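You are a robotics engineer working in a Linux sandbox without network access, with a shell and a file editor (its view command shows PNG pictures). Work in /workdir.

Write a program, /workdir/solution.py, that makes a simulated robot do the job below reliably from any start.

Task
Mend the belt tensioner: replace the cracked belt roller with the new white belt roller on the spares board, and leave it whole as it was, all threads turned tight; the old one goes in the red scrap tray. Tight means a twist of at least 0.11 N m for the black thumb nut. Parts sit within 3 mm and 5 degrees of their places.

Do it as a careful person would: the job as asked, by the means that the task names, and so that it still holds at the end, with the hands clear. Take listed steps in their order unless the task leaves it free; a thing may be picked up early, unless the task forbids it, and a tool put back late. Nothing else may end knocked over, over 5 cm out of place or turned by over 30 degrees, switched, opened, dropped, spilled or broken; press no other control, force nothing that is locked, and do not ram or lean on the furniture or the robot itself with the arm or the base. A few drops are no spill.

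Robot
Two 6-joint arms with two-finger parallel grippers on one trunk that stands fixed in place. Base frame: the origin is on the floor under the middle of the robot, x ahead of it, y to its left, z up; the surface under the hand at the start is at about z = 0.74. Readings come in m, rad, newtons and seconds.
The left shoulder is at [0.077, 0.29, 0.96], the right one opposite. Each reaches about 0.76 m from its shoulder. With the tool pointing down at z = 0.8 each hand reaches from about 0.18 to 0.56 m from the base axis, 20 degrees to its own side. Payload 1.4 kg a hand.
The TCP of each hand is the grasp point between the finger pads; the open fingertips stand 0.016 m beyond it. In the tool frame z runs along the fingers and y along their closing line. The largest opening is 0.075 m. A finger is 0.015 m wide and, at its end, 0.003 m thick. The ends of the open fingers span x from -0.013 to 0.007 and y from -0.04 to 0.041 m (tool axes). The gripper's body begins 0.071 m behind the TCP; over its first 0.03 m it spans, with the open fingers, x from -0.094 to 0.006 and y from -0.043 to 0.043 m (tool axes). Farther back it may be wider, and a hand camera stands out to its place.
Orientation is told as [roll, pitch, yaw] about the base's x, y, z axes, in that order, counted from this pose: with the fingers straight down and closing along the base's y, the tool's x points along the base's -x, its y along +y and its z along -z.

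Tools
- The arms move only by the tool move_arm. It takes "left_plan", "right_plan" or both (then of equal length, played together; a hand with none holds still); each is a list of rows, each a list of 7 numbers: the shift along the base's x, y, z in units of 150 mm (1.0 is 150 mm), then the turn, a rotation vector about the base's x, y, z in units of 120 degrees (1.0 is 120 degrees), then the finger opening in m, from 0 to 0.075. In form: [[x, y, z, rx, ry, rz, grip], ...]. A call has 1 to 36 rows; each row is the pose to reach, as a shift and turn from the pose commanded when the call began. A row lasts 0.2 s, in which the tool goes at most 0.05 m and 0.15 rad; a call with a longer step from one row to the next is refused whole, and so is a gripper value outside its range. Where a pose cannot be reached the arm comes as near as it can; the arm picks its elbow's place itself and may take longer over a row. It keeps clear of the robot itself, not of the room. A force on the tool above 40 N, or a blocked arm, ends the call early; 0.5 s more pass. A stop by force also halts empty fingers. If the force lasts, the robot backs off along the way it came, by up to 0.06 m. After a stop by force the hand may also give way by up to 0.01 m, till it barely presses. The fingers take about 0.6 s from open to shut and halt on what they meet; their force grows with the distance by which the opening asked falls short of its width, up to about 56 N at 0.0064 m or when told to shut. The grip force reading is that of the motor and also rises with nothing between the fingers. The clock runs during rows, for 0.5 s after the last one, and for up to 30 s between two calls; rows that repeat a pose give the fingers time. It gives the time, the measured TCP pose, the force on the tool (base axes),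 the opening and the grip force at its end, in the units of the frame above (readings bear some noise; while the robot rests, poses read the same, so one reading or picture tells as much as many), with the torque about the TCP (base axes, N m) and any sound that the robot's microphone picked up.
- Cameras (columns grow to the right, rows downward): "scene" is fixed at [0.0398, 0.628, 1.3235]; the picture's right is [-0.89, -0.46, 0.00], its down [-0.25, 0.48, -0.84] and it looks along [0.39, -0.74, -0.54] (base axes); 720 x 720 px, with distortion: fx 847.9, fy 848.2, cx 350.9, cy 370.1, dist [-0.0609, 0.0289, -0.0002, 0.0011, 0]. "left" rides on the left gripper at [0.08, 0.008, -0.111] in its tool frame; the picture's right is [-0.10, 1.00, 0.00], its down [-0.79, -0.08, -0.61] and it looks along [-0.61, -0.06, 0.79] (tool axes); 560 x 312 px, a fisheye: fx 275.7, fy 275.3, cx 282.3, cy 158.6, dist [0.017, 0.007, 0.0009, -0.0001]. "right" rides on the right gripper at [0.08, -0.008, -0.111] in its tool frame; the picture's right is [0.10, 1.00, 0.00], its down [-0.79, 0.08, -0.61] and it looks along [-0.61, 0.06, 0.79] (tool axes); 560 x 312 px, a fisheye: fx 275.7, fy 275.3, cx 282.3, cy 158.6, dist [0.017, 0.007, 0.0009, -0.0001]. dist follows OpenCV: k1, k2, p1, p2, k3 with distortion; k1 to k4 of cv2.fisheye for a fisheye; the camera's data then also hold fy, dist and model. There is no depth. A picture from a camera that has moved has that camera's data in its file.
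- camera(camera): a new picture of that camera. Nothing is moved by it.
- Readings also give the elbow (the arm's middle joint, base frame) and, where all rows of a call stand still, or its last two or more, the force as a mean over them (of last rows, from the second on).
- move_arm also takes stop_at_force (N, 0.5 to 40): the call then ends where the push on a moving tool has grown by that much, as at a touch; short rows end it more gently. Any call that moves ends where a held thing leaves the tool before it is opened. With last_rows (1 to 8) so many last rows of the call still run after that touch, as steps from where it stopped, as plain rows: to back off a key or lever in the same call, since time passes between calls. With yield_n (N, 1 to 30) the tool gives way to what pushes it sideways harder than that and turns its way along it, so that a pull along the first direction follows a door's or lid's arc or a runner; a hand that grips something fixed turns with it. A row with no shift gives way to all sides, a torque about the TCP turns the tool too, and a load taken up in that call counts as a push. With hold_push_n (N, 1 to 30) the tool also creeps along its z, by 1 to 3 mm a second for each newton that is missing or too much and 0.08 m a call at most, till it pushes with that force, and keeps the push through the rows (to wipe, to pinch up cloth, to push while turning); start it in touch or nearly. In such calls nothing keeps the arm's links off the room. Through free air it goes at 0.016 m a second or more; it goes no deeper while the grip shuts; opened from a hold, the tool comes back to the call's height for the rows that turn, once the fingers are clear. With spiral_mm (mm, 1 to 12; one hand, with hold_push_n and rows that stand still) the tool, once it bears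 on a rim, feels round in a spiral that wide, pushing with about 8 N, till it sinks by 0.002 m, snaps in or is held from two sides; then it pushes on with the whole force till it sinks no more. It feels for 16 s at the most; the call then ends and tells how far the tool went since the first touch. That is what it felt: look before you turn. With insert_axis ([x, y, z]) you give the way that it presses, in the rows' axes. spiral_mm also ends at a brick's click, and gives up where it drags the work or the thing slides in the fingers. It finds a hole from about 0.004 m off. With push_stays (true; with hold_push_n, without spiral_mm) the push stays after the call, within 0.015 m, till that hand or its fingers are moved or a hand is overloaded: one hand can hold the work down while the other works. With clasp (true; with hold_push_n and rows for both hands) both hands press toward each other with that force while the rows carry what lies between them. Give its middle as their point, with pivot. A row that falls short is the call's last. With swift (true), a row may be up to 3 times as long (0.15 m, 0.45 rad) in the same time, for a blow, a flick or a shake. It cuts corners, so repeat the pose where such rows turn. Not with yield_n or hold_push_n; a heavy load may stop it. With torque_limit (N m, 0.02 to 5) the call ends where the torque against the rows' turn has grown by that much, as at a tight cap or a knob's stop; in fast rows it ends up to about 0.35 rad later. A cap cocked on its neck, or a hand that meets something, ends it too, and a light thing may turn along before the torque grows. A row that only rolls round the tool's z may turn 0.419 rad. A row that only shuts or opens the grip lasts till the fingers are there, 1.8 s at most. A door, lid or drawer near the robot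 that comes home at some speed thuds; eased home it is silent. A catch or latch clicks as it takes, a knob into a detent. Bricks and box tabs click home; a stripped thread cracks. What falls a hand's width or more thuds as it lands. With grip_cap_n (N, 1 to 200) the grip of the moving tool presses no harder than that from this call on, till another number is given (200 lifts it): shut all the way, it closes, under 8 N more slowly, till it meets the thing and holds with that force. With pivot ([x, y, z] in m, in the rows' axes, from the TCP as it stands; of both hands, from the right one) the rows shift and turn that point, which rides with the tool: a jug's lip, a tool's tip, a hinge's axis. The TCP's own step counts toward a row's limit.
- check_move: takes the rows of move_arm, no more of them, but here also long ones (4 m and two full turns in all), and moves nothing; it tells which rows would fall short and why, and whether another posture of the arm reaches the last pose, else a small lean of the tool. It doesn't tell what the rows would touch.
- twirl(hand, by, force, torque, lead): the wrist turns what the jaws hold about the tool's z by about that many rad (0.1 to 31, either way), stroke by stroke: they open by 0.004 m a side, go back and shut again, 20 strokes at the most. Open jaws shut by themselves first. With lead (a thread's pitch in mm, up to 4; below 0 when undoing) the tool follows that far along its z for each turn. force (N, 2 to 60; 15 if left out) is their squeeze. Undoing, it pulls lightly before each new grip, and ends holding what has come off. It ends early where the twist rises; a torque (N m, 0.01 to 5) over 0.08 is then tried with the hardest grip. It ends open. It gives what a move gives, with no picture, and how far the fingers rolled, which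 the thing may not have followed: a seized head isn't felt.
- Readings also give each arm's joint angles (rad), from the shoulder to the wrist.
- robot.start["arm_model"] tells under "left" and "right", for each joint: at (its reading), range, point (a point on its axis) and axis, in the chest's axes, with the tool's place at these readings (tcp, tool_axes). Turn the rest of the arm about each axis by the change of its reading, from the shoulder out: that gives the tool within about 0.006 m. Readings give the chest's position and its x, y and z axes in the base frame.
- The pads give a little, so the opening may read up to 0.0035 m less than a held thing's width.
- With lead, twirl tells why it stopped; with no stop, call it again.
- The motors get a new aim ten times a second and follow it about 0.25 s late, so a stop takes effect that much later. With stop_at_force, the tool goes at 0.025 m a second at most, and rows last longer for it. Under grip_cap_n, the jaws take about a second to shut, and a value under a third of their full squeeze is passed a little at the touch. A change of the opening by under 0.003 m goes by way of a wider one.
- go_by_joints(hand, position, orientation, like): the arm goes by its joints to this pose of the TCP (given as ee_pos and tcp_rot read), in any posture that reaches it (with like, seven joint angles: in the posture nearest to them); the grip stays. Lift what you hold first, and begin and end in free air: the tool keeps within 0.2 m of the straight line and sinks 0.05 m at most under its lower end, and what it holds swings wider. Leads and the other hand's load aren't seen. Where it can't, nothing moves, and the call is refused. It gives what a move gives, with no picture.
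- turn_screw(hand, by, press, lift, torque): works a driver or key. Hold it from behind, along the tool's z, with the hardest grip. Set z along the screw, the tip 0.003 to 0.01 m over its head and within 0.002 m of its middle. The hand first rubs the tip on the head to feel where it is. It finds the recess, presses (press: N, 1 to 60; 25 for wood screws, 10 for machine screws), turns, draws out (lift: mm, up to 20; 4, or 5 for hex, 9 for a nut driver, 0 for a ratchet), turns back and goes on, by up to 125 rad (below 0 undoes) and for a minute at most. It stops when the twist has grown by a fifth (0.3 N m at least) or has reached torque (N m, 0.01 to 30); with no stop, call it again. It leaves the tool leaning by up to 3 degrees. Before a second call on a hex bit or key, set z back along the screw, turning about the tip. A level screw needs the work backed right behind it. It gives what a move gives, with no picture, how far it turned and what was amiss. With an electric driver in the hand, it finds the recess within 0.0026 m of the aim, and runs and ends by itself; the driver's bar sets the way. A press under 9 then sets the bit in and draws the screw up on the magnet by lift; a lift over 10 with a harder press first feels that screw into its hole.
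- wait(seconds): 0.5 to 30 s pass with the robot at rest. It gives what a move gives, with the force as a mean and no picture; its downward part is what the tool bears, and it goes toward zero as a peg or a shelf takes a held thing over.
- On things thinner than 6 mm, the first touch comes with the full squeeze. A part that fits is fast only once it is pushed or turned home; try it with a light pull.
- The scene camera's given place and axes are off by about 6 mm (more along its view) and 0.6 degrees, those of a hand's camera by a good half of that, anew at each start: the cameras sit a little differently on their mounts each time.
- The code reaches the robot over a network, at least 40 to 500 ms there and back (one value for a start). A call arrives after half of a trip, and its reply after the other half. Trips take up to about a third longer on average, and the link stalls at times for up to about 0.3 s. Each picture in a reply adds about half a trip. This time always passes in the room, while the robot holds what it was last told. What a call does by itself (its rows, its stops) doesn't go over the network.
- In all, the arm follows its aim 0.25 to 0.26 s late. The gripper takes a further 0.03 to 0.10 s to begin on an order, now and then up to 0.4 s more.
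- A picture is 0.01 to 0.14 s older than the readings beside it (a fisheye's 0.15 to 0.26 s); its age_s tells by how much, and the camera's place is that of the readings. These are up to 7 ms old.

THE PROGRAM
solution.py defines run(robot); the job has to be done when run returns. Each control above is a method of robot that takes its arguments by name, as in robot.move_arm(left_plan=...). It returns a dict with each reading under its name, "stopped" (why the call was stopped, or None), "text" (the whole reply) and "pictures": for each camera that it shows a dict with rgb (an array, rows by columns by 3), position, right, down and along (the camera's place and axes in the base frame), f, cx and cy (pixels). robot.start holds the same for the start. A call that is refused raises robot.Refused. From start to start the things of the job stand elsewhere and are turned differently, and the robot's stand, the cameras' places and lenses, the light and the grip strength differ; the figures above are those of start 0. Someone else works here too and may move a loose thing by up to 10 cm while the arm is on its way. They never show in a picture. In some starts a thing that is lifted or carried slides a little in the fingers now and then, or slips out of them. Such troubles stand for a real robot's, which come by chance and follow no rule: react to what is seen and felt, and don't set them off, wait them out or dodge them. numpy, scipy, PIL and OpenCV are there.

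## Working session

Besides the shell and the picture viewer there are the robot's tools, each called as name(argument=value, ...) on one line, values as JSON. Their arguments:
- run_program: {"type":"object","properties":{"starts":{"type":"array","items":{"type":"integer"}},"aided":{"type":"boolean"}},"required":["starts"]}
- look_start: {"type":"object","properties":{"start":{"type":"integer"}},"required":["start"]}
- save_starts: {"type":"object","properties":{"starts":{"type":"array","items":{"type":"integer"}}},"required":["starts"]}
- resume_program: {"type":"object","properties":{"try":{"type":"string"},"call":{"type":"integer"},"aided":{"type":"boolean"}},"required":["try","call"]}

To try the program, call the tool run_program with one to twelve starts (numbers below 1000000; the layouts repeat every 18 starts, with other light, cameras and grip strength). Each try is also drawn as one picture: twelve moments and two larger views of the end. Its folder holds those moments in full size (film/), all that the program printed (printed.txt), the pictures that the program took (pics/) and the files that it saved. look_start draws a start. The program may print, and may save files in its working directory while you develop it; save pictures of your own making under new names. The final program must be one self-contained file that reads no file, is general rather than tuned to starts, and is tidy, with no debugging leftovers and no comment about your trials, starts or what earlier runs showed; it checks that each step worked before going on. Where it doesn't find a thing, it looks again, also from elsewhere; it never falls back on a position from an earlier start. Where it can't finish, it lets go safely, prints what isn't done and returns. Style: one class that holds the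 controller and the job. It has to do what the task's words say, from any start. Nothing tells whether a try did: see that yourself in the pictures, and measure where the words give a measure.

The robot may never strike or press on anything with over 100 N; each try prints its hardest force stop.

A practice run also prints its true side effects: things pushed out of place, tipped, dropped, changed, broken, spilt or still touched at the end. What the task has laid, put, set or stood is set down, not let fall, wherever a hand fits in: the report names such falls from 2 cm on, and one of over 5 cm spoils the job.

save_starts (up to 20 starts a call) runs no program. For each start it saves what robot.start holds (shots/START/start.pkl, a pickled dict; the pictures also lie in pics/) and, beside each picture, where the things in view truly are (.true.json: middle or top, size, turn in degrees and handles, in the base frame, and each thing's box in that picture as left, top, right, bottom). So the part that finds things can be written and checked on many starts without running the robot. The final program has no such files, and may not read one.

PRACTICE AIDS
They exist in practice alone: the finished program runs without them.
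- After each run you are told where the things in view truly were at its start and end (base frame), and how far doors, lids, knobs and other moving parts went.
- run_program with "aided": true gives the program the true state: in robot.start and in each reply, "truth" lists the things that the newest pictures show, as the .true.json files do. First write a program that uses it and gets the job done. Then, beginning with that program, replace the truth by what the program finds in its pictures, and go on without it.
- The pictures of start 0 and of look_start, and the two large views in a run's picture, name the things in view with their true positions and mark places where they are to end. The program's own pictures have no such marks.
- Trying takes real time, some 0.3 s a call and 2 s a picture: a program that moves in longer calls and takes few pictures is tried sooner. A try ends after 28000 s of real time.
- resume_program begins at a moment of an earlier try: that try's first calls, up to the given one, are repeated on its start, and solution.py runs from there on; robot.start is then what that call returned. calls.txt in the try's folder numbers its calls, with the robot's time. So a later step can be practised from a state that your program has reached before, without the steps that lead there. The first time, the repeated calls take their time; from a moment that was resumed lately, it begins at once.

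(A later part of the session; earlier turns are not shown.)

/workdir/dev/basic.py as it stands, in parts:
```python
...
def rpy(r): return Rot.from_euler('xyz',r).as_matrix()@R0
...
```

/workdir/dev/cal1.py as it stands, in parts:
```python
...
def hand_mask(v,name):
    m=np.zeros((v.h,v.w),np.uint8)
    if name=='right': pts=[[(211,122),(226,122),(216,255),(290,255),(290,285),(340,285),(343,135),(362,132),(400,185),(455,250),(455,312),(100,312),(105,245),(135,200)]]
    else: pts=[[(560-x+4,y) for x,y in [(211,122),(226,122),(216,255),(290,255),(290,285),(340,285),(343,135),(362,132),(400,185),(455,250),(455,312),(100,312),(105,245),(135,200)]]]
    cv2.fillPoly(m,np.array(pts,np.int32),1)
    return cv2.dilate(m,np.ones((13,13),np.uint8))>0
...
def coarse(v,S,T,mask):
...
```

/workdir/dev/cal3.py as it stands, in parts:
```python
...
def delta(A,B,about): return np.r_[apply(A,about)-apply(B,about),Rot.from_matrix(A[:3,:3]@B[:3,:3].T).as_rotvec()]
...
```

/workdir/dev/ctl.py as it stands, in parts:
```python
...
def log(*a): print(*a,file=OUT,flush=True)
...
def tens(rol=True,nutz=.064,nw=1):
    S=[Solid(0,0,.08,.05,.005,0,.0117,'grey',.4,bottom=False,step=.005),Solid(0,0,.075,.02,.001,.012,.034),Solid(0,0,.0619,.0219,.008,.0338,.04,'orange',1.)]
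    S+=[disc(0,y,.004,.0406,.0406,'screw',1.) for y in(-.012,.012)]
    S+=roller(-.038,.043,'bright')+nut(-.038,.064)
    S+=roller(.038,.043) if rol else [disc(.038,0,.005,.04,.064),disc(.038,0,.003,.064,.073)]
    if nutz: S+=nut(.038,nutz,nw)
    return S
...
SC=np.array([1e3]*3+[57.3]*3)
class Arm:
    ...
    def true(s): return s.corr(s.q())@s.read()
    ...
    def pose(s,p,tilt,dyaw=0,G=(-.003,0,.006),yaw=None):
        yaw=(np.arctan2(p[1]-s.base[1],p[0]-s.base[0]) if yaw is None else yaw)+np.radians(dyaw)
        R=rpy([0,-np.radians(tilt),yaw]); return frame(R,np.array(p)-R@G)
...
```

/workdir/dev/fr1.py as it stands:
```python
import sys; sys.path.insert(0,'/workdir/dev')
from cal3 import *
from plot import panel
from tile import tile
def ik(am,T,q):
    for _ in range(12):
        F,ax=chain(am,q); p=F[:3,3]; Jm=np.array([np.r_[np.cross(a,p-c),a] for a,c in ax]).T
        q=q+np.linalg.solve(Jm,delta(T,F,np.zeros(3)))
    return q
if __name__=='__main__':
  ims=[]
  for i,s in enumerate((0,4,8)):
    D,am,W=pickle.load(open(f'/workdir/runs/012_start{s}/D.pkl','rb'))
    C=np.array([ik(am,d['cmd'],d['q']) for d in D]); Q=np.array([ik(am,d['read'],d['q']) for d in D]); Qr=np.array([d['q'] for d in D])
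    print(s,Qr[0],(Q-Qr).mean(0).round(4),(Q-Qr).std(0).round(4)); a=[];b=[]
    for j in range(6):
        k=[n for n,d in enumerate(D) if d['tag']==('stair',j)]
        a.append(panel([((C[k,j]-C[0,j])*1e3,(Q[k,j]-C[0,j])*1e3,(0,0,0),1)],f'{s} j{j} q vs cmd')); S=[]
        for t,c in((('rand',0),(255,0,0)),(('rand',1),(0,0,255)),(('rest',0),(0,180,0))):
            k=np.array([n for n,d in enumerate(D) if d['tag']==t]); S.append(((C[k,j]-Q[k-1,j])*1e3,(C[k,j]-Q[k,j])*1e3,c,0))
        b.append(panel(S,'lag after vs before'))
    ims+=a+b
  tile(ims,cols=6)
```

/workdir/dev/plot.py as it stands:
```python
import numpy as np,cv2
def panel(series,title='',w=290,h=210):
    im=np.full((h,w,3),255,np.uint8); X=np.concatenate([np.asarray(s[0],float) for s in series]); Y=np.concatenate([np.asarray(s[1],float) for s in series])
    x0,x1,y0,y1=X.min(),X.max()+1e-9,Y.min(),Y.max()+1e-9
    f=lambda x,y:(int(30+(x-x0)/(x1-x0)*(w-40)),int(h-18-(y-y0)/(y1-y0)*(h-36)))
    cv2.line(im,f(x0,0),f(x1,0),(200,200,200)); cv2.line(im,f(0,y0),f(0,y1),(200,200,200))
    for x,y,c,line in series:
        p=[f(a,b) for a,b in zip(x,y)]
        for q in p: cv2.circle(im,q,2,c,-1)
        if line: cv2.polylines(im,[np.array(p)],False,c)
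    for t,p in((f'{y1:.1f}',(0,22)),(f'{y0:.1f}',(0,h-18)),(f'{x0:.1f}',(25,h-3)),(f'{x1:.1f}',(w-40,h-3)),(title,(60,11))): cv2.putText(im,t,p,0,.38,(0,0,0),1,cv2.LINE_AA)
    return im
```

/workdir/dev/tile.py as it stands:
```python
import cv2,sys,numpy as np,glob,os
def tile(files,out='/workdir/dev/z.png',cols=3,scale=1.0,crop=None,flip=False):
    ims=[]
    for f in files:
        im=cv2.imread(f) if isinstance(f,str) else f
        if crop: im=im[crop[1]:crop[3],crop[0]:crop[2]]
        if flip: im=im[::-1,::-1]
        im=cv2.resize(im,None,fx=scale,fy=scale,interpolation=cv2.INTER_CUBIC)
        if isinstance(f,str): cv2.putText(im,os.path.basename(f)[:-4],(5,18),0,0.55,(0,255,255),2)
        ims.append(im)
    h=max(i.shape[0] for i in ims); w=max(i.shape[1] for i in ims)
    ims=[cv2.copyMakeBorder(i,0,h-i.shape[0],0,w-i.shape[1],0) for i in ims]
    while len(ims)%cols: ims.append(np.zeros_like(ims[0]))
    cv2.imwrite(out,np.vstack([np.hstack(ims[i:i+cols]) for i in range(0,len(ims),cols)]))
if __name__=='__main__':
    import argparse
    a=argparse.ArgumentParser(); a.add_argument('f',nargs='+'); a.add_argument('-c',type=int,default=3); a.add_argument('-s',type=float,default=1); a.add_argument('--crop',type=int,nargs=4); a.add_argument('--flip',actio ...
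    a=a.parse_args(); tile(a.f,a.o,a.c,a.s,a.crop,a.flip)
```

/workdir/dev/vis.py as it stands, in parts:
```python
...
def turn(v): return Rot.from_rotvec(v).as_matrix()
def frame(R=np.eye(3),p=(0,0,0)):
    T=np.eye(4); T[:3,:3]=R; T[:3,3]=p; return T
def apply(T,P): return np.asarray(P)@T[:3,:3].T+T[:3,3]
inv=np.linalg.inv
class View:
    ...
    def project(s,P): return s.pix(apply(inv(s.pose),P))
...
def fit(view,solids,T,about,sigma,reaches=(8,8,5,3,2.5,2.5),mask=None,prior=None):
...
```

View /workdir/dev/z.png

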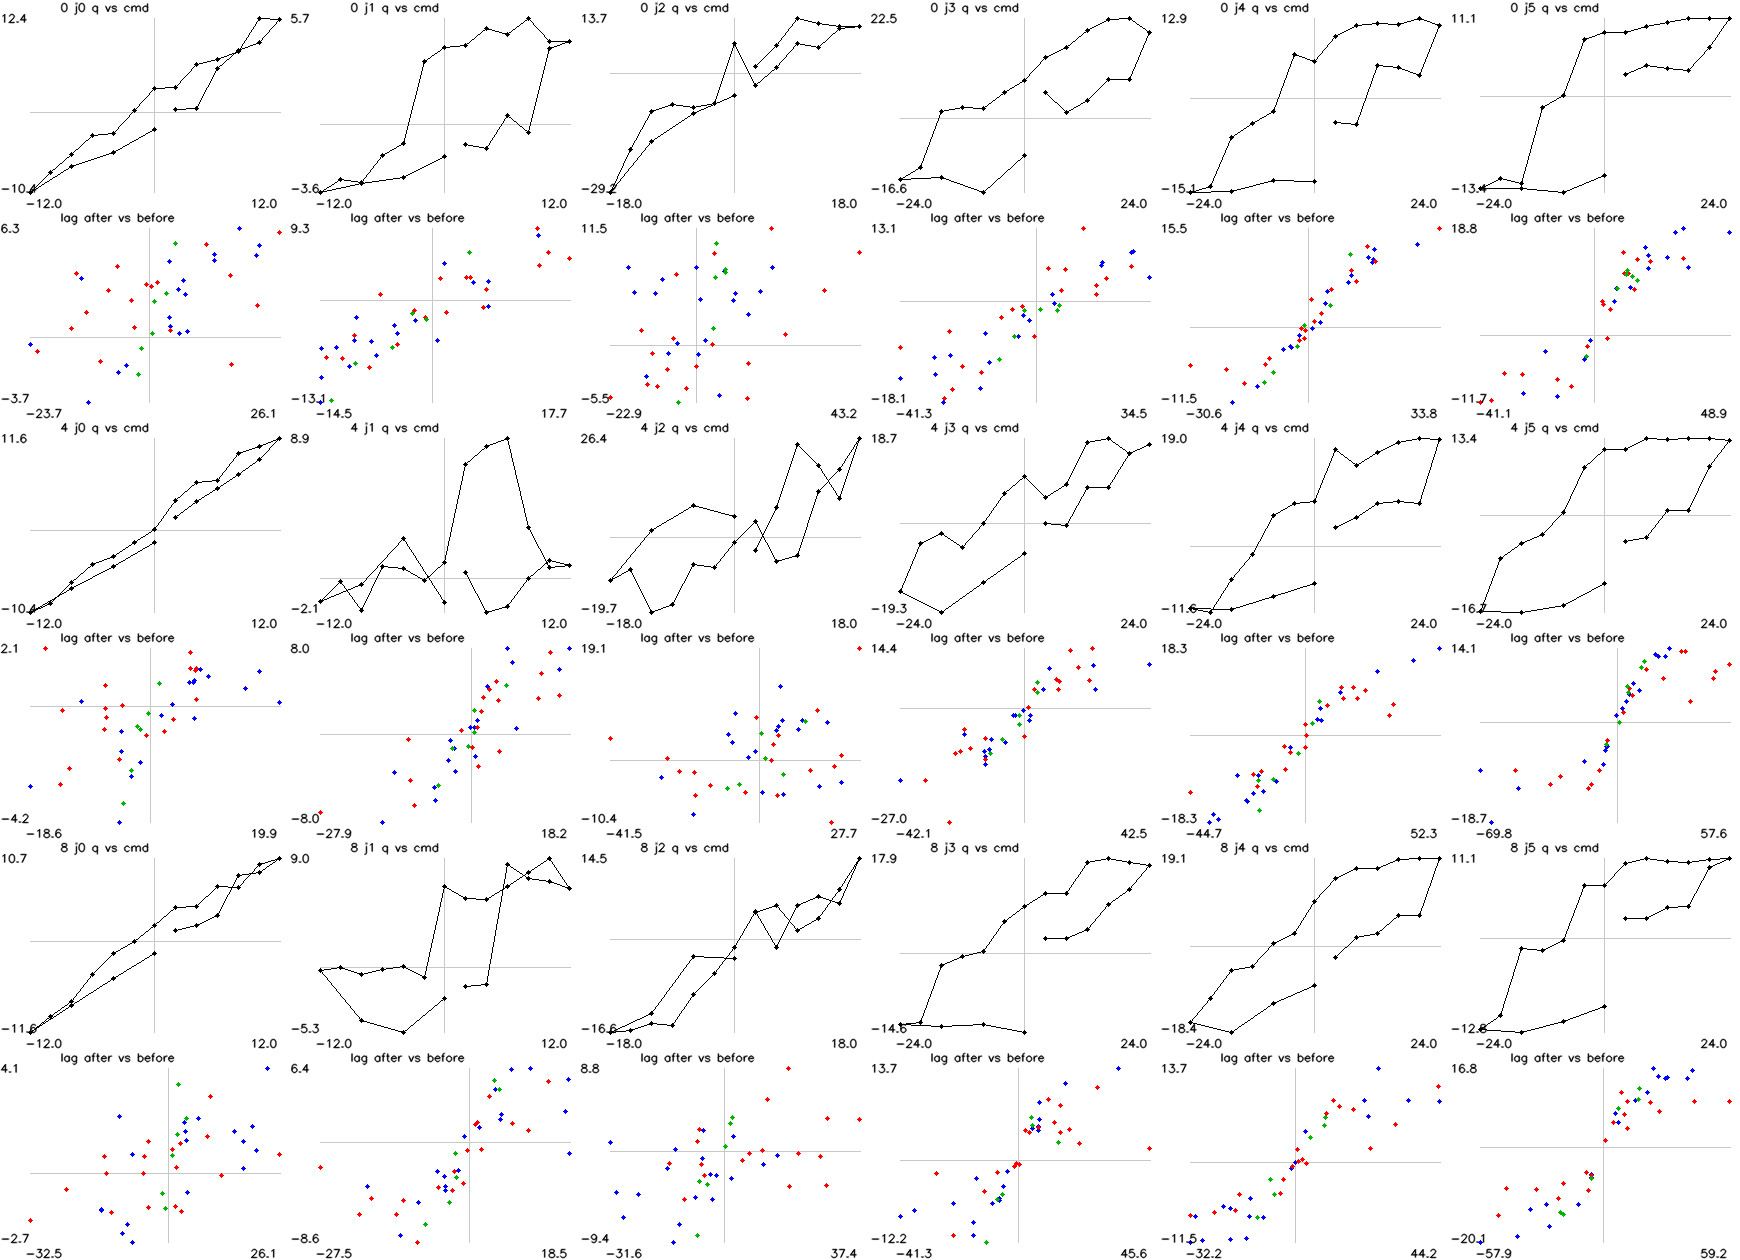

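```bash
cd /workdir; cat > dev/fr2.py <<'EOF'
from fr1 import *
D,am,W=pickle.load(open(f'/workdir/runs/012_start8/D.pkl','rb'))
C=np.array([ik(am,d['cmd'],d['q']) for d in D]); Qr=np.array([d['q'] for d in D])
for n,d in enumerate(D):
    if d['tag'] in(('stair',1),('stair',2)) or (d['tag'][0] in('rand','rest') and n<146) or n in range(85,97):
        print(d['tag'][0][:2],d['tag'][1],((C[n]-C[0])*1e3).round().astype(int),((Qr[n]-C[0])*1e3).round().astype(int),d['F'])
EOF
python3 dev/fr2.py
```

```text
st 1 [0 2 0 0 0 0] [ 0 -1  2  3 -5  6] [1.8, 0.0, 1.8]
st 1 [0 4 0 0 0 0] [ 0 -2  6  1 -5  6] [1.4, -1.3, 0.8]
st 1 [0 6 0 0 0 0] [-2  8 -7  3 -6  6] [-4.6, 5.1, -0.8]
st 1 [0 8 0 0 0 0] [-2  8 -5  3 -6  4] [0.3, 0.1, 2.8]
st 1 [ 0 10  0  0  0  0] [-2  8 -1  3 -6  4] [0.7, -0.1, 3.4]
st 1 [ 0 12  0  0  0  0] [-2  8  0  3 -6  4] [-0.1, 0.3, 2.3]
st 1 [ 0 10  0  0  0  0] [-2  8  0  3 -6  4] [-0.2, 0.7, 1.6]
st 1 [0 8 0 0 0 0] [-2  8  0  3 -6  4] [-3.4, 3.7, -0.2]
st 1 [0 6 0 0 0 0] [-2  8 -1  3 -6  4] [-3.3, 5.2, -0.9]
st 1 [0 4 0 0 0 0] [-2  6 -1  3 -5  4] [1.6, -2.1, -0.2]
st 1 [0 2 0 0 0 0] [-2  6 -1  3 -5  4] [1.9, -1.4, -1.7]
st 1 [0 0 0 0 0 0] [ 0  6 -1  3 -5  4] [0.5, 0.6, -2.4]
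st 1 [ 0 -2  0  0  0  0] [-2 -1  4  3 -5  4] [3.2, -5.5, -1.6]
st 1 [ 0 -4  0  0  0  0] [-2 -1  4  1 -5  4] [-0.8, 0.8, -3.1]
st 1 [ 0 -6  0  0  0  0] [ 0 -1  2  1 -5  4] [-0.3, 0.5, -3.1]
st 1 [ 0 -8  0  0  0  0] [-2 -1  0  1 -5  4] [1.4, 0.4, -3.4]
st 1 [  0 -10   0   0   0   0] [-2 -1 -5  1 -5  4] [0.3, 0.8, -3.4]
st 1 [  0 -12   0   0   0   0] [-2 -1 -8  4 -5  4] [1.7, -2.5, -2.4]
st 1 [ 0 -8  0  0  0  0] [ 0 -4 -1  4 -5  4] [3.4, -4.5, 0.5]
st 1 [ 0 -4  0  0  0  0] [ 0 -4  2  4 -3  4] [1.9, -0.4, -0.8]
st 1 [0 0 0 0 0 0] [ 0 -2  2  3 -5  4] [-3.7, 4.1, -0.2]
st 2 [0 0 3 0 0 0] [-2 -2  2  3 -5  4] [1.8, -2.4, 0.8]
st 2 [0 0 6 0 0 0] [-2 -2  6  3 -5  4] [1.1, -1.7, 1.3]
st 2 [0 0 9 0 0 0] [ 0  3  2  3 -5  4] [-2.3, 4.0, -0.8]
st 2 [ 0  0 12  0  0  0] [-2  1  4  3 -5  4] [0.9, -1.4, 1.5]
st 2 [ 0  0 15  0  0  0] [ 0  1 11  3 -5  4] [0.3, -2.1, 1.8]
st 2 [ 0  0 18  0  0  0] [ 0  1 14  3 -5  4] [-2.6, 4.3, -0.4]
st 2 [ 0  0 15  0  0  0] [ 0  3  9  3 -5  4] [-3.6, 5.4, 0.2]
st 2 [ 0  0 12  0  0  0] [ 2  3  9  4 -3  4] [0.6, 0.4, -2.1]
st 2 [0 0 9 0 0 0] [ 0  3  7  4 -3  4] [-2.1, 2.6, -1.4]
st 2 [0 0 6 0 0 0] [ 2  3 -1  4 -3  4] [-2.3, 4.1, -0.8]
st 2 [0 0 3 0 0 0] [ 2  3  4  4 -3  4] [2.4, -3.3, -0.2]
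st 2 [0 0 0 0 0 0] [ 2  3 -1  4 -3  4] [-2.2, 3.5, -2.0]
st 2 [ 0  0 -3  0  0  0] [ 0  3 -7  4 -3  4] [-2.1, 4.2, 0.0]
st 2 [ 0  0 -6  0  0  0] [ 2  3 -8  4 -1  4] [0.0, -0.2, -0.7]
st 2 [ 0  0 -9  0  0  0] [  0   3 -15   4  -1   4] [-2.6, 4.0, -0.5]
st 2 [  0   0 -12   0   0   0] [ -2   3 -15   4  -3   4] [-3.4, 4.1, -0.4]
st 2 [  0   0 -15   0   0   0] [  2   3 -15   4  -1   4] [2.6, -3.1, 0.3]
st 2 [  0   0 -18   0   0   0] [  0   1 -15   4  -1   4] [3.4, -4.5, -0.4]
st 2 [  0   0 -12   0   0   0] [ -4   3 -14   3  -3   4] [-2.3, 1.3, -1.3]
st 2 [ 0  0 -6  0  0  0] [-2  1 -1  3 -3  4] [3.8, -5.4, 0.2]
st 2 [0 0 0 0 0 0] [-2  1 -3  1 -3  4] [1.4, -2.5, 0.1]
st 4 [0 0 0 0 4 0] [-2  3  2 -8 -1  4] [0.0, 0.5, -1.4]
st 4 [0 0 0 0 8 0] [ 0  3  0 -4  2  4] [-2.4, 3.7, -2.1]
st 4 [ 0  0  0  0 12  0] [ 0  3  0 -4  2  4] [-2.5, 2.7, -1.7]
st 4 [ 0  0  0  0 16  0] [-2  3  0 -1  8  4] [-1.1, 2.5, -2.4]
st 4 [ 0  0  0  0 20  0] [-2  3  0 -1  8  4] [-1.6, 1.2, -1.9]
st 4 [ 0  0  0  0 24  0] [ 2  3 -1 -1 20  4] [0.8, 0.8, -0.3]
st 4 [ 0  0  0  0 20  0] [-2  1  0 -1 20  4] [0.7, -1.2, -0.1]
st 4 [ 0  0  0  0 16  0] [ 2  3  0 -1 20  4] [2.4, -1.8, -0.6]
st 4 [ 0  0  0  0 12  0] [ 0  3  0 -1 18  4] [-3.3, 2.9, 0.1]
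st 4 [0 0 0 0 8 0] [ 0  3 -1 -1 18  4] [-2.1, 2.3, -0.5]
st 4 [0 0 0 0 4 0] [ 0  3 -1 -1 15  4] [-1.2, 0.2, -1.4]
st 4 [0 0 0 0 0 0] [ 0  1  4 -3  9  4] [3.1, -4.7, 1.0]
ra 0 [-14 -11 -16  -5 -35  -4] [-16  -2 -15   1 -25 -12] [0.4, -0.5, -3.1]
re 0 [-14 -11 -16  -5 -35  -4] [-16  -4 -17   1 -32 -12] [-0.9, -0.2, -3.6]
ra 1 [-8  7 11 21 12 -1] [-11   5   9  18   1 -10] [1.2, -1.0, 1.5]
ra 0 [ 7 12 -8  9 -1 29] [ 7 10 -7 17  1 14] [-2.4, 5.7, 0.1]
ra 1 [ -7  -2   4   4 -25   7] [ -5   3   4  10 -17  16] [1.5, -4.5, -2.0]
ra 0 [ -1  -2  -2   3 -27  31] [ -2   3  -1   8 -20  21] [-0.9, 1.4, -2.6]
ra 1 [ -7 -18  -1  22  -8  31] [ -9 -11  -1  18 -17  23] [0.5, -1.4, -2.8]
ra 0 [ 12  -7 -30 -19  18 -16] [ 12 -13 -22 -11   9   2] [-3.5, 5.5, -0.1]
re 0 [ 12  -7 -30 -19  18 -16] [ 12 -11 -26 -13  15  -1] [-2.5, 5.6, -0.7]
ra 1 [-12 -11   0   0  13  20] [-11 -13   2  -6  11   9] [1.0, -3.3, 0.2]
ra 0 [ -7  -1 -14   1 -17 -24] [ -9  -8  -5  -6  -6 -12] [-1.8, 3.0, 0.0]
ra 1 [17  0  8 38 12 -2] [ 17  -2   4  36   4 -14] [-0.2, 1.4, 1.9]
ra 0 [ 0 -6 13 -5 26 -7] [  2  -4  16   4  20 -12] [3.3, -5.2, -0.1]
ra 1 [ -3  -3   8   3  21 -11] [ -2  -2   6   4  20 -14] [-3.5, 3.0, -1.0]
ra 0 [ 2 16 -3  8 24 11] [ 0 10  2  4 20 -5] [-2.9, 5.2, -0.3]
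re 0 [ 2 16 -3  8 24 11] [ 0 11  0  4 20 -3] [-3.2, 5.3, 0.2]
ra 1 [ -5 -16  29   6  19 -10] [ -5 -15  32   4  18  -3] [2.5, -5.4, -1.1]
ra 0 [ 15   4   1 -14   6 -10] [14  6 -1 -3 15 -3] [-3.0, 5.2, 0.6]
ra 1 [ -2 -13  -6   2 -19   1] [ -2  -9  -3  -4 -10  -3] [0.1, -1.0, -4.3]
```

```bash
cd /workdir; cat > dev/fr3.py <<'EOF'
from fr1 import *
import os; os.chdir('/tmp')
from ctl import tens,finger_pts
for s in(0,4,8):
  D,am,W=pickle.load(open(f'/workdir/runs/012_start{s}/D.pkl','rb')); L=pickle.load(open(f'/workdir/runs/012_start{s}/log.pkl','rb'))[2:]
  S=tens(); E=[];X=[];ab=np.array([.038,0,.09]); Z=[]
  for e in L:
    v=View(e['pic']); v.pose=e['pose']; d=D[e['tag']]
    T,m=fit(v,S,W,ab,np.array([.02]*3+[.1]*3),(8,8,5,3,2.5,2.5),mask=hand_mask(v,e['cam']))
    E.append(delta(T,W,ab)*([1e3]*3+[57.3]*3)); X.append(ik(am,d['cmd'],d['q'])-ik(am,d['read'],d['q']))
    Z.append(delta(d['read'],d['cmd'],np.zeros(3))*([1e3]*3+[57.3]*3)-E[-1])
  E=np.array(E); X=np.array(X); print(s,'vision-read std',E.std(0).round(2),'true-cmd std',np.std(Z,0).round(2),'sigma fit',(np.sqrt(np.diag(inv(m['H'])))*([1e3]*3+[57.3]*3)).round(2),m['good'])
  A=np.c_[X*100,np.ones(len(X))]; c=np.linalg.lstsq(A,E,rcond=None)[0]; print(' resid',(E-A@c).std(0).round(2)); print(c[:6].round(2))
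EOF
python3 dev/fr3.py
```

```text
0 vision-read std [1.75 2.22 1.1  0.3  0.48 0.43] true-cmd std [2.85 3.38 2.41 0.66 0.8  0.84] sigma fit [0.53 0.4  0.87 0.31 0.34 0.32] 0.9562638991845811
 resid [1.34 1.58 0.88 0.18 0.35 0.28]
[[ 0.19  4.04  0.64  0.36 -0.47  1.07]
 [-1.27 -0.39 -1.24 -0.24  0.39  0.02]
 [-1.06 -0.74 -0.96 -0.23  0.36 -0.13]
 [-1.11 -1.56 -0.35 -0.22  0.37 -0.18]
 [-0.18 -0.71 -0.47 -0.22  0.03 -0.02]
 [-0.68  0.18  0.01 -0.03  0.1  -0.16]]
4 vision-read std [0.87 1.05 0.63 0.11 0.13 0.17] true-cmd std [2.96 2.17 3.02 0.57 0.76 0.7 ] sigma fit [0.44 0.33 0.5  0.19 0.24 0.22] 0.8722408026755853
 resid [0.53 0.7  0.27 0.05 0.06 0.1 ]
[[-3.57  5.14 -0.35  0.11  0.09  0.61]
 [-0.24 -0.36 -1.19 -0.11  0.14 -0.1 ]
 [-0.17 -0.5  -0.8  -0.08  0.11 -0.03]
 [-0.27 -0.16 -0.17 -0.04  0.05  0.01]
 [ 0.35 -0.51 -0.14 -0.11 -0.06 -0.06]
 [ 0.06 -0.09  0.07  0.03  0.03 -0.08]]
8 vision-read std [1.7  1.18 0.56 0.21 0.29 0.36] true-cmd std [3.11 2.47 1.73 0.62 0.68 0.92] sigma fit [0.23 0.21 0.43 0.28 0.21 0.19] 0.9804941482444736
 resid [0.92 0.79 0.34 0.1  0.14 0.19]
[[-4.18 -2.89 -0.15 -0.16  0.58 -0.87]
 [-0.75 -0.27 -1.05  0.14  0.04 -0.09]
 [-2.28  1.44 -1.11  0.27  0.3   0.05]
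 [-1.26  1.1  -0.19  0.19  0.16 -0.08]
 [ 1.09  0.32  0.04  0.15 -0.26 -0.06]
 [-0.06 -0.1   0.   -0.07  0.05  0.21]]
```

```bash
cd /workdir; cat > dev/fr4.py <<'EOF'
from fr1 import *
import os; os.chdir('/tmp')
from ctl import tens,finger_pts
np.set_printoptions(linewidth=220)
for s in(0,8):
  D,am,W=pickle.load(open(f'/workdir/runs/012_start{s}/D.pkl','rb')); L=pickle.load(open(f'/workdir/runs/012_start{s}/log.pkl','rb'))[2:]
  st=pickle.load(open(f'/workdir/shots/{s}/start.pkl','rb')); n=L[0]['cam']
  nom=inv(frame(rpy(st[n+'_tcp_rot']),st[n+'_ee_pos']))@View(st['pictures'][n]).pose
  S=tens(); ab=np.array([.038,0,.09]); SC=np.array([1e3]*3+[57.3]*3)
  print({k:v for k,v in L[0]['pic'].items() if k!='rgb'})
  for e in L[:16]:
    v=View(e['pic']); rd=v.pose@inv(nom); v.pose=e['pose']; d=D[e['tag']]
    T,m=fit(v,S,W,ab,np.array([.02]*3+[.1]*3),(8,8,5,3,2.5,2.5),mask=hand_mask(v,e['cam']))
    print(d['tag'][1],'pic-read',(delta(rd,d['read'],np.zeros(3))*SC).round(1),'read-cmd',(delta(d['read'],d['cmd'],np.zeros(3))*SC).round(1),'vis',(-delta(T,W,ab)*SC).round(1),e['pic'].get('age_s'),d['F'])
EOF
python3 dev/fr4.py
```

```text
{'position': array([ 0.3056, -0.131 ,  0.9493]), 'right': array([-0.6592,  0.7515, -0.0277]), 'down': array([0.4555, 0.4284, 0.7804]), 'along': array([ 0.5982,  0.5018, -0.6248]), 'f': 275.7, 'cx': 282.3, 'cy': 158.6, 'fy': 275.3, 'dist': array([ 0.017 ,  0.007 ,  0.0009, -0.0001]), 'model': 'fisheye', 'age_s': 0.257}
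0 pic-read [ 0.6 -0.3 -0.2  0.1 -0.  -0.1] read-cmd [ 1.1 -0.9  0.1 -0.3 -0.1  0.8] vis [ 1.1  0.7 -0.8  0.   0.   0.5] 0.257 [3.0, 2.5, 1.0]
1 pic-read [ 0.5  0.2 -0.   0.1 -0.1 -0. ] read-cmd [-0.3 -3.3  0.7 -0.4  0.3  0. ] vis [ 0.6 -1.1 -0.2 -0.1 -0.  -0.2] 0.257 [-6.0, -4.7, 0.5]
0 pic-read [ 0.1 -0.1  0.2 -0.  -0.1  0. ] read-cmd [-1.  -0.5 -2.1 -0.2  0.4 -0. ] vis [-2.3  3.9 -1.6 -0.2  0.7  0.3] 0.252 [-0.4, -1.1, -3.7]
1 pic-read [ 0.2  0.2  0.  -0.   0.  -0. ] read-cmd [ 1.7 -0.3  0.8  0.1 -0.4  0.5] vis [ 1.6 -0.9 -0.7  0.  -0.3  0.1] 0.256 [-5.9, -4.8, -0.1]
0 pic-read [ 0.2  0.6 -0.1  0.1 -0.1  0.1] read-cmd [-1.4 -2.7 -0.4 -0.6  0.7  0.3] vis [-3.3 -4.3 -3.6 -0.5  0.9  0.1] 0.252 [-3.1, -2.2, -1.6]
1 pic-read [ 0.  0.  0. -0.  0.  0.] read-cmd [-0.4  0.3 -0.9  0.3  0.1  0.6] vis [-0.1  1.8 -1.7  0.1  0.1  0.5] 0.246 [5.9, 5.4, -1.1]
0 pic-read [-0.4  0.2  0.1  0.   0.1 -0. ] read-cmd [ 1.8 -1.5  0.6 -0.3 -0.7  0.5] vis [ 4.4  1.4 -2.1  0.2 -0.5  0.9] 0.242 [6.7, 4.4, -1.1]
1 pic-read [ 0.2  0.2 -0.3  0.  -0.   0.1] read-cmd [-3.2 -1.7  3.1  0.2  0.8  0.7] vis [ 1.  -0.2 -0.9  0.2 -0.2  0.3] 0.252 [-6.4, -5.7, 0.5]
0 pic-read [-0.2 -0.2 -0.2  0.  -0.   0.1] read-cmd [-0.9 -2.   2.8 -0.1  0.1 -0.8] vis [ 0.2 -1.4  0.  -0.2  0.3 -0. ] 0.247 [0.5, 1.0, 1.1]
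1 pic-read [ 0.1  0.1 -0.1 -0.  -0.1  0.1] read-cmd [ 0.  -0.3  0.6 -0.1 -0.2 -0.7] vis [ 0.6  1.  -1.2 -0.1 -0.1  0.4] 0.251 [-6.8, -3.5, -0.4]
0 pic-read [-0.1 -0.1  0.   0.1 -0.1  0. ] read-cmd [-3.5 -0.3 -0.3  0.   1.1 -0.1] vis [ 2.   0.8 -2.1  0.1  0.   0.4] 0.247 [6.1, 3.7, 0.3]
1 pic-read [ 0.  -0.1  0.1 -0.  -0.1  0. ] read-cmd [-3.  -0.7  0.9 -0.1  0.4  0.6] vis [ 0.8  0.  -1.3  0.2  0.1  0.3] 0.241 [-2.1, -2.6, 0.0]
0 pic-read [-0.1  0.   0.   0.   0.   0.1] read-cmd [ 1.2  0.8 -0.7 -0.2 -0.2  0.5] vis [ 1.5  1.7 -1.9  0.2 -0.7  1. ] 0.246 [5.2, 4.8, -1.2]
1 pic-read [ 0.1  0.2 -0.3  0.  -0.  -0. ] read-cmd [ 0.   1.3  1.5  0.4 -0.3 -0.3] vis [ 0.3  1.4 -0.9  0.1 -0.   0.3] 0.256 [-6.8, -3.6, -0.2]
0 pic-read [-0.   0.   0.  -0.   0.1 -0.2] read-cmd [ 1.6  1.4 -0.1 -0.1 -0.5  1.2] vis [ 2.1  2.8 -2.1  0.2 -0.6  1.7] 0.252 [-3.8, -2.0, -2.7]
1 pic-read [ 0.3  0.5 -0.1  0.  -0.   0. ] read-cmd [-2.  -0.2  0.4  0.2  0.5  0. ] vis [-0.  -0.5  0.4 -0.   0.2 -0.1] 0.246 [-6.5, -4.3, -0.2]
{'position': array([0.2233, 0.1001, 0.959 ]), 'right': array([0.8678, 0.4961, 0.027 ]), 'down': array([ 0.2919, -0.553 ,  0.7805]), 'along': array([ 0.4022, -0.6694, -0.6247]), 'f': 275.7, 'cx': 282.3, 'cy': 158.6, 'fy': 275.3, 'dist': array([ 0.017 ,  0.007 ,  0.0009, -0.0001]), 'model': 'fisheye', 'age_s': 0.241}
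0 pic-read [-1.  -0.6  0.1 -0.1  0.1 -0.1] read-cmd [ 0.7  3.1 -2.8  0.9  0.  -0.2] vis [-1.3  1.  -1.9  0.7 -0.3 -0.4] 0.241 [0.4, -0.5, -3.1]
1 pic-read [-0.7  0.2 -0.1  0.  -0.1 -0. ] read-cmd [ 0.9 -1.8  1.1 -0.6  0.2 -0.5] vis [ 0.5 -0.6 -0.2 -0.1 -0.2 -0.1] 0.225 [1.2, -1.0, 1.5]
0 pic-read [-0.5 -0.3  0.  -0.  -0.   0.1] read-cmd [-0.4  2.1  0.4  0.4  0.  -0.8] vis [ 0.8  2.1 -0.4  0.3 -0.  -0.4] 0.238 [-2.4, 5.7, 0.1]
1 pic-read [-0.4 -0.  -0.1  0.1 -0.1 -0. ] read-cmd [-0.7  1.4 -1.6  0.6  0.1  0.5] vis [-1.1 -0.7 -0.7  0.2 -0.1 -0.2] 0.219 [1.5, -4.5, -2.0]
0 pic-read [-0.7 -0.   0.1 -0.   0.  -0. ] read-cmd [ 0.8  2.6 -1.6  0.7 -0.2 -0.4] vis [-0.4  0.5 -0.9  0.4 -0.2 -0.3] 0.242 [-0.9, 1.4, -2.6]
1 pic-read [-0.6  0.  -0.   0.  -0.  -0.1] read-cmd [-0.2 -1.  -1.9 -0.2  0.4 -0.4] vis [-1.6 -1.6 -0.8  0.1  0.  -0.4] 0.224 [0.5, -1.4, -2.8]
0 pic-read [ 0.8 -0.9  0.6 -0.1 -0.4 -0.1] read-cmd [-3.7  1.9 -0.4 -0.   0.9  1. ] vis [-4.8  3.4 -1.5  0.   0.9  0.5] 0.237 [-3.5, 5.5, -0.1]
1 pic-read [-0.4  0.2  0.   0.1 -0.1 -0. ] read-cmd [ 0.7 -1.2  0.5 -0.3 -0.2 -0.6] vis [-1.3 -1.7 -0.7 -0.  -0.1 -0.4] 0.22 [1.0, -3.3, 0.2]
0 pic-read [-0.9 -0.3  0.  -0.   0.1 -0.3] read-cmd [ 1.2  1.5  0.  -0.  -0.6  1. ] vis [ 0.4  0.1 -0.6  0.2 -0.5  0.5] 0.244 [-1.8, 3.0, 0.0]
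1 pic-read [-0.8  0.1 -0.3  0.  -0.1 -0.1] read-cmd [ 1.  -2.3  1.8 -0.6 -0.  -0.7] vis [ 0.6 -0.3  0.3 -0.1 -0.1 -0. ] 0.225 [-0.2, 1.4, 1.9]
0 pic-read [ 0.  -0.2  0.1 -0.1 -0.2 -0. ] read-cmd [-2.7  1.4 -1.4  0.4  0.7 -0.5] vis [-4.5 -0.2 -0.5  0.4  0.5 -0.5] 0.225 [3.3, -5.2, -0.1]
1 pic-read [-0.6  0.1  0.2  0.  -0.  -0.1] read-cmd [ 0.  -0.8  0.3 -0.  -0.  -0.2] vis [-1.3 -1.5 -0.6 -0.1 -0.  -0.5] 0.24 [-3.5, 3.0, -1.0]
0 pic-read [-0.5 -0.3  0.   0.  -0.   0.1] read-cmd [ 0.6  0.4  0.7 -0.3 -0.1 -0.9] vis [-0.8 -0.3 -0.1 -0.  -0.1 -0.5] 0.23 [-2.9, 5.2, -0.3]
1 pic-read [-0.8 -0.   0.1  0.   0.  -0. ] read-cmd [-0.4  0.3 -1.5  0.   0.1  0.3] vis [-0.9 -1.2 -0.5  0.1 -0.1 -0.3] 0.223 [2.5, -5.4, -1.1]
0 pic-read [-0.8 -0.4 -0.   0.1 -0.  -0.1] read-cmd [ 0.2  2.6 -0.1  0.6  0.   0.6] vis [ 0.6  2.1 -0.2  0.2 -0.1  0.1] 0.213 [-3.0, 5.2, 0.6]
1 pic-read [-0.6  0.  -0.2  0.  -0.1 -0. ] read-cmd [ 1.2  0.9 -2.1  0.4 -0.3 -0.2] vis [-1.1 -0.9 -0.9  0.2 -0.  -0.3] 0.238 [0.1, -1.0, -4.3]
```

```bash
cd /workdir; python3 - <<'EOF'
import pickle,numpy as np
st=pickle.load(open('shots/0/start.pkl','rb'))
print(st.keys())
for k,v in st['arm_model']['right'].items(): print(k,v)
print(st['chest position'],st['chest axes'])
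print({tuple(pickle.load(open(f'shots/{s}/start.pkl','rb'))['chest position']) for s in range(54)})
print({tuple(map(tuple,pickle.load(open(f'shots/{s}/start.pkl','rb'))['chest axes'])) for s in range(54)})
L=pickle.load(open('runs/011_start0/log.pkl','rb'))
import cv2
from dev.tile import tile
ims=[np.ascontiguousarray(e['pic']['rgb'][:,:,::-1]) for e in L]
print([e['tag'] for e in L])
L2=pickle.load(open('runs/008_start0/log.pkl','rb'))
ims2=[np.ascontiguousarray(e['pic']['rgb'][:,:,::-1]) for e in L2]
tile([ims[i] for i in(2,3,4,6,7,10)]+ims2[-3:],cols=3,scale=2.6,crop=(180,20,400,190))
EOF
```

```text
dict_keys(['stopped', 'text', 'time_s', 'left_ee_pos', 'left_tcp_rot', 'left_contact_force', 'left_torque', 'left_gripper_width', 'left_grasp_force', 'left_joint angles', 'left_elbow', 'right_ee_pos', 'right_tcp_rot', 'right_contact_force', 'right_torque', 'right_gripper_width', 'right_grasp_force', 'right_joint angles', 'right_elbow', 'chest position', 'chest axes', 'pictures', 'arm_model'])
at [0.31974, 0.28693, 0.0, 1.54182, 1.30568, 1.56329, 0.30823]
range [[-2.58309, 3.01942], [-1.53589, 2.05949], [0.0, 0.0], [0.03491, 3.05433], [-1.53589, 1.53589], [0.03491, 3.10669], [-2.05949, 2.05949]]
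point [[0.06, -0.3, -0.0409], [0.079, -0.2937, 0.0], [0.079, -0.2937, 0.0], [0.1499, -0.2702, 0.2532], [0.3893, -0.1909, 0.2487], [0.4273, -0.1783, 0.175], [0.39, -0.1904, 0.1394]]
axis [[0.0, 0.0, 1.0], [-0.3144, 0.9493, 0.0], [0.0, 0.0, 0.0], [-0.3144, 0.9493, 0.0], [-0.3144, 0.9493, 0.0], [-0.9493, -0.3144, -0.0071], [0.0044, 0.0094, -0.9999]]
slides [False, False, False, False, False, False, False]
tcp [0.3466, -0.1897, 0.0082]
tool_axes [[-0.9999, -0.0115, -0.0045], [-0.0116, 0.9999, 0.0094], [0.0044, 0.0094, -0.9999]]
[-0.0001, 0.0, 0.96] [[1.0, 0.0, 0.0], [0.0, 1.0, 0.0], [0.0, 0.0, 1.0]]
{(-0.0002, 0.0, 0.9599), (0.0001, -0.0002, 0.96), (0.0001, -0.0003, 0.96), (-0.0002, -0.0001, 0.96), (-0.0001, -0.0, 0.9599), (0.0, -0.0001, 0.96), (0.0001, 0.0, 0.9601), (0.0, 0.0, 0.9599), (-0.0001, 0.0, 0.9603), (-0.0, 0.0001, 0.9601), (0.0002, -0.0001, 0.96), (-0.0, 0.0003, 0.96), (-0.0, -0.0001, 0.9599), (-0.0001, -0.0001, 0.9599), (0.0001, -0.0, 0.96), (0.0002, -0.0, 0.9599), (-0.0001, 0.0002, 0.9599), (0.0002, 0.0001, 0.9601), (0.0, 0.0001, 0.96), (0.0001, -0.0, 0.9599), (-0.0001, 0.0, 0.9601), (0.0001, -0.0001, 0.96), (-0.0, -0.0, 0.9601), (0.0001, 0.0001, 0.9602), (-0.0, 0.0001, 0.9599), (-0.0002, 0.0, 0.96), (0.0, -0.0002, 0.9599), (0.0001, -0.0003, 0.9601), (-0.0001, 0.0, 0.96), (0.0001, -0.0001, 0.9599), (0.0001, 0.0003, 0.96), (-0.0001, 0.0001, 0.9599), (-0.0001, -0.0001, 0.9601), (0.0, -0.0, 0.96)}
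{((1.0, 0.0004, 0.0), (-0.0004, 1.0, 0.0), (0.0, 0.0, 1.0)), ((1.0, 0.0, 0.0), (0.0, 1.0, 0.0), (0.0, 0.0, 1.0))}
[(0.15, 35), (0.11, 15), (0.1, 35), None, 'grip', 'up15', 'up45', 'up65', ('above', (0, 0)), 'stud', 'pressed', ('above', (0.0015, 0)), 'stud', 'pressed', 'spiral', ('above', (0, 0.0015)), 'stud', 'pressed', 'spiral', ('above', (-0.003, 0)), 'stud', 'pressed', 'spiral']
```

View /workdir/dev/z.png

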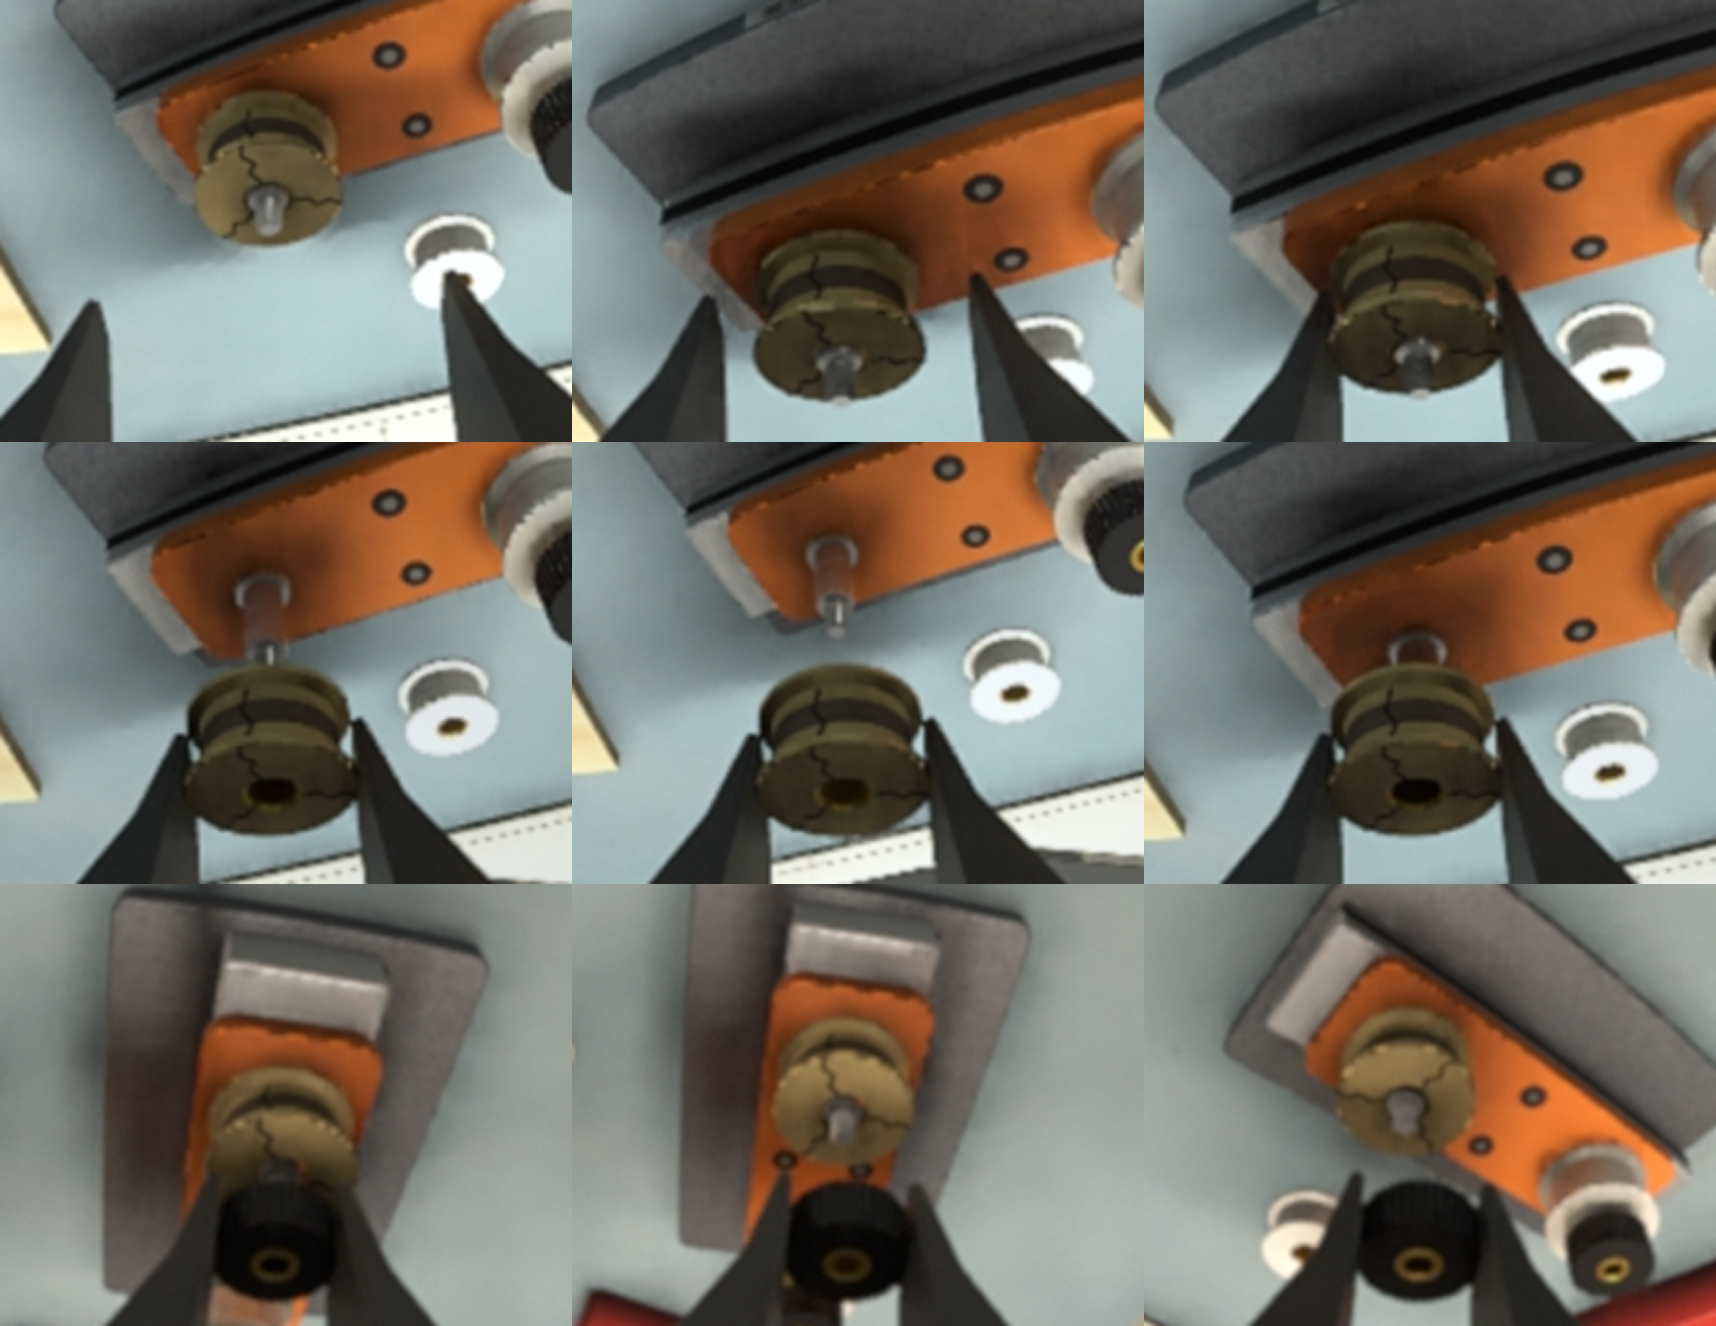

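```bash
cd /workdir; cat > dev/col.py <<'EOF'
import sys,json,os; sys.path.insert(0,'/workdir/dev'); os.chdir('/tmp')
from ctl import *
from cal1 import hand_mask
from tile import tile
F={}; crops=[]
for s in range(54):
  st=pickle.load(open(f'/workdir/shots/{s}/start.pkl','rb'))
  TT=sum([json.load(open(f'/workdir/shots/{s}/pics/000_{c}.true.json'))['things'] for c in('scene','left','right')],[])
  g=lambda n:[t for t in TT if t['name']==n and 'centre' in t]
  for n in('left','right'):
    v=View(st['pictures'][n]); mask=hand_mask(v,n); t=g('tensioner base')[0]; W=frame(turn([0,0,np.radians(t['yaw'])]),[*t['centre'][:2],.74])
    uv=v.project(W[:3,3])
    if not(70<uv[0]<490 and 45<uv[1]<200): continue
    S=tens(); T=coarse(v,S,W,mask); T,m=fit(v,S,T,np.array([0,0,.05]),np.array([.02]*3+[.1]*3),mask=mask)
    if m['good']<.7 or len(m['P'])<100: continue
    v.pose=W@inv(T)@v.pose
    def sample(P):
        q=np.round(v.project(np.array(P))).astype(int).reshape(-1,2); ok=(q>2).all(1)&(q<[557,309]).all(1); q=q[ok]; q=q[~mask[q[:,1],q[:,0]]]
        return v.rgb[q[:,1],q[:,0]]
    X,Y=np.meshgrid(np.arange(.25,.55,.01),np.arange(-.35,.35,.01)); tb=sample(np.c_[X.ravel(),Y.ravel(),np.full(X.size,.74)]); tab=np.median(tb,0)
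    def add(k,P):
        c=sample(P)
        if len(c)>=max(1,len(P)*.8):
            l=np.log((np.median(c,0)+8)/(tab+8)); F.setdefault(k,[]).append([l[0]-l[1],l[2]-l[1],l[1]])
    F.setdefault('table rgb',[]).append(tab)
    a=np.arange(12)*np.pi/6; ring=lambda c,r:np.c_[c[0]+r*np.cos(a),c[1]+r*np.sin(a),np.full(12,c[2])]
    add('orange',apply(W,[[x,y,.04] for x in(-.01,0,.01) for y in(-.018,-.004,0,.004,.018)]))
    add('nut',apply(W,ring([.038,0,.08],.009))); add('brown',apply(W,ring([.038,0,.063],.0155))); add('white on post',apply(W,ring([-.038,0,.063],.0155)))
    add('base',apply(W,[[x,.04*np.sign(apply(inv(W),v.pose[:3,3])[1]),.012] for x in(-.03,0,.03)]))
    for t in g('red scrap tray')[:1]: add('red',ring([*t['centre'][:2],.755],.025))
    for t in g('spares board')[:1]: add('wood',ring([*t['centre'][:2],.749],.03))
    for t in [t for t in g('white belt roller') if t['centre'][2]<.78][:1]:
        c=np.array(t['centre'])+[0,0,.01]; add('white',ring(c,.011)); q=np.round(v.project(c)).astype(int)
        if 30<q[0]<530 and 30<q[1]<280 and not mask[q[1],q[0]]: crops.append(np.ascontiguousarray(v.rgb[q[1]-28:q[1]+22,q[0]-25:q[0]+25,::-1].astype(np.uint8)))
for k,x in F.items(): print(k,len(x),np.percentile(x,[0,10,50,90,100],axis=0).T.round(2).tolist())
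tile(crops[:32],cols=8,scale=4)
EOF
python3 dev/col.py
```

```text
table rgb 74 [[108.0, 119.3, 140.5, 155.7, 188.0], [117.0, 131.0, 153.5, 172.0, 202.0], [118.0, 135.0, 160.5, 179.7, 213.0]]
orange 63 [[0.3, 0.49, 0.57, 0.62, 0.66], [-0.74, -0.67, -0.62, -0.53, -0.41], [-0.45, -0.2, -0.08, -0.01, 0.06]]
nut 58 [[0.02, 0.07, 0.09, 0.11, 0.14], [-0.15, -0.06, -0.03, -0.0, 0.0], [-1.22, -1.13, -0.95, -0.81, -0.74]]
brown 60 [[0.15, 0.17, 0.2, 0.23, 0.27], [-0.39, -0.38, -0.35, -0.3, -0.29], [-0.45, -0.36, -0.11, 0.04, 0.1]]
white on post 62 [[0.06, 0.07, 0.1, 0.12, 0.15], [-0.08, -0.07, -0.06, -0.04, -0.02], [-0.05, 0.08, 0.25, 0.33, 0.38]]
base 68 [[0.03, 0.05, 0.08, 0.1, 0.12], [-0.0, 0.0, 0.01, 0.03, 0.04], [-0.55, -0.37, -0.24, -0.05, 0.06]]
red 62 [[0.88, 0.91, 1.0, 1.06, 1.11], [-0.14, -0.12, -0.1, -0.07, -0.05], [-1.21, -0.98, -0.79, -0.64, -0.49]]
wood 57 [[0.07, 0.16, 0.19, 0.2, 0.22], [-0.31, -0.28, -0.26, -0.22, -0.21], [-0.08, -0.03, 0.17, 0.32, 0.41]]
white 48 [[0.01, 0.05, 0.08, 0.12, 0.14], [-0.14, -0.08, -0.05, -0.03, -0.01], [0.04, 0.23, 0.42, 0.49, 0.53]]
```

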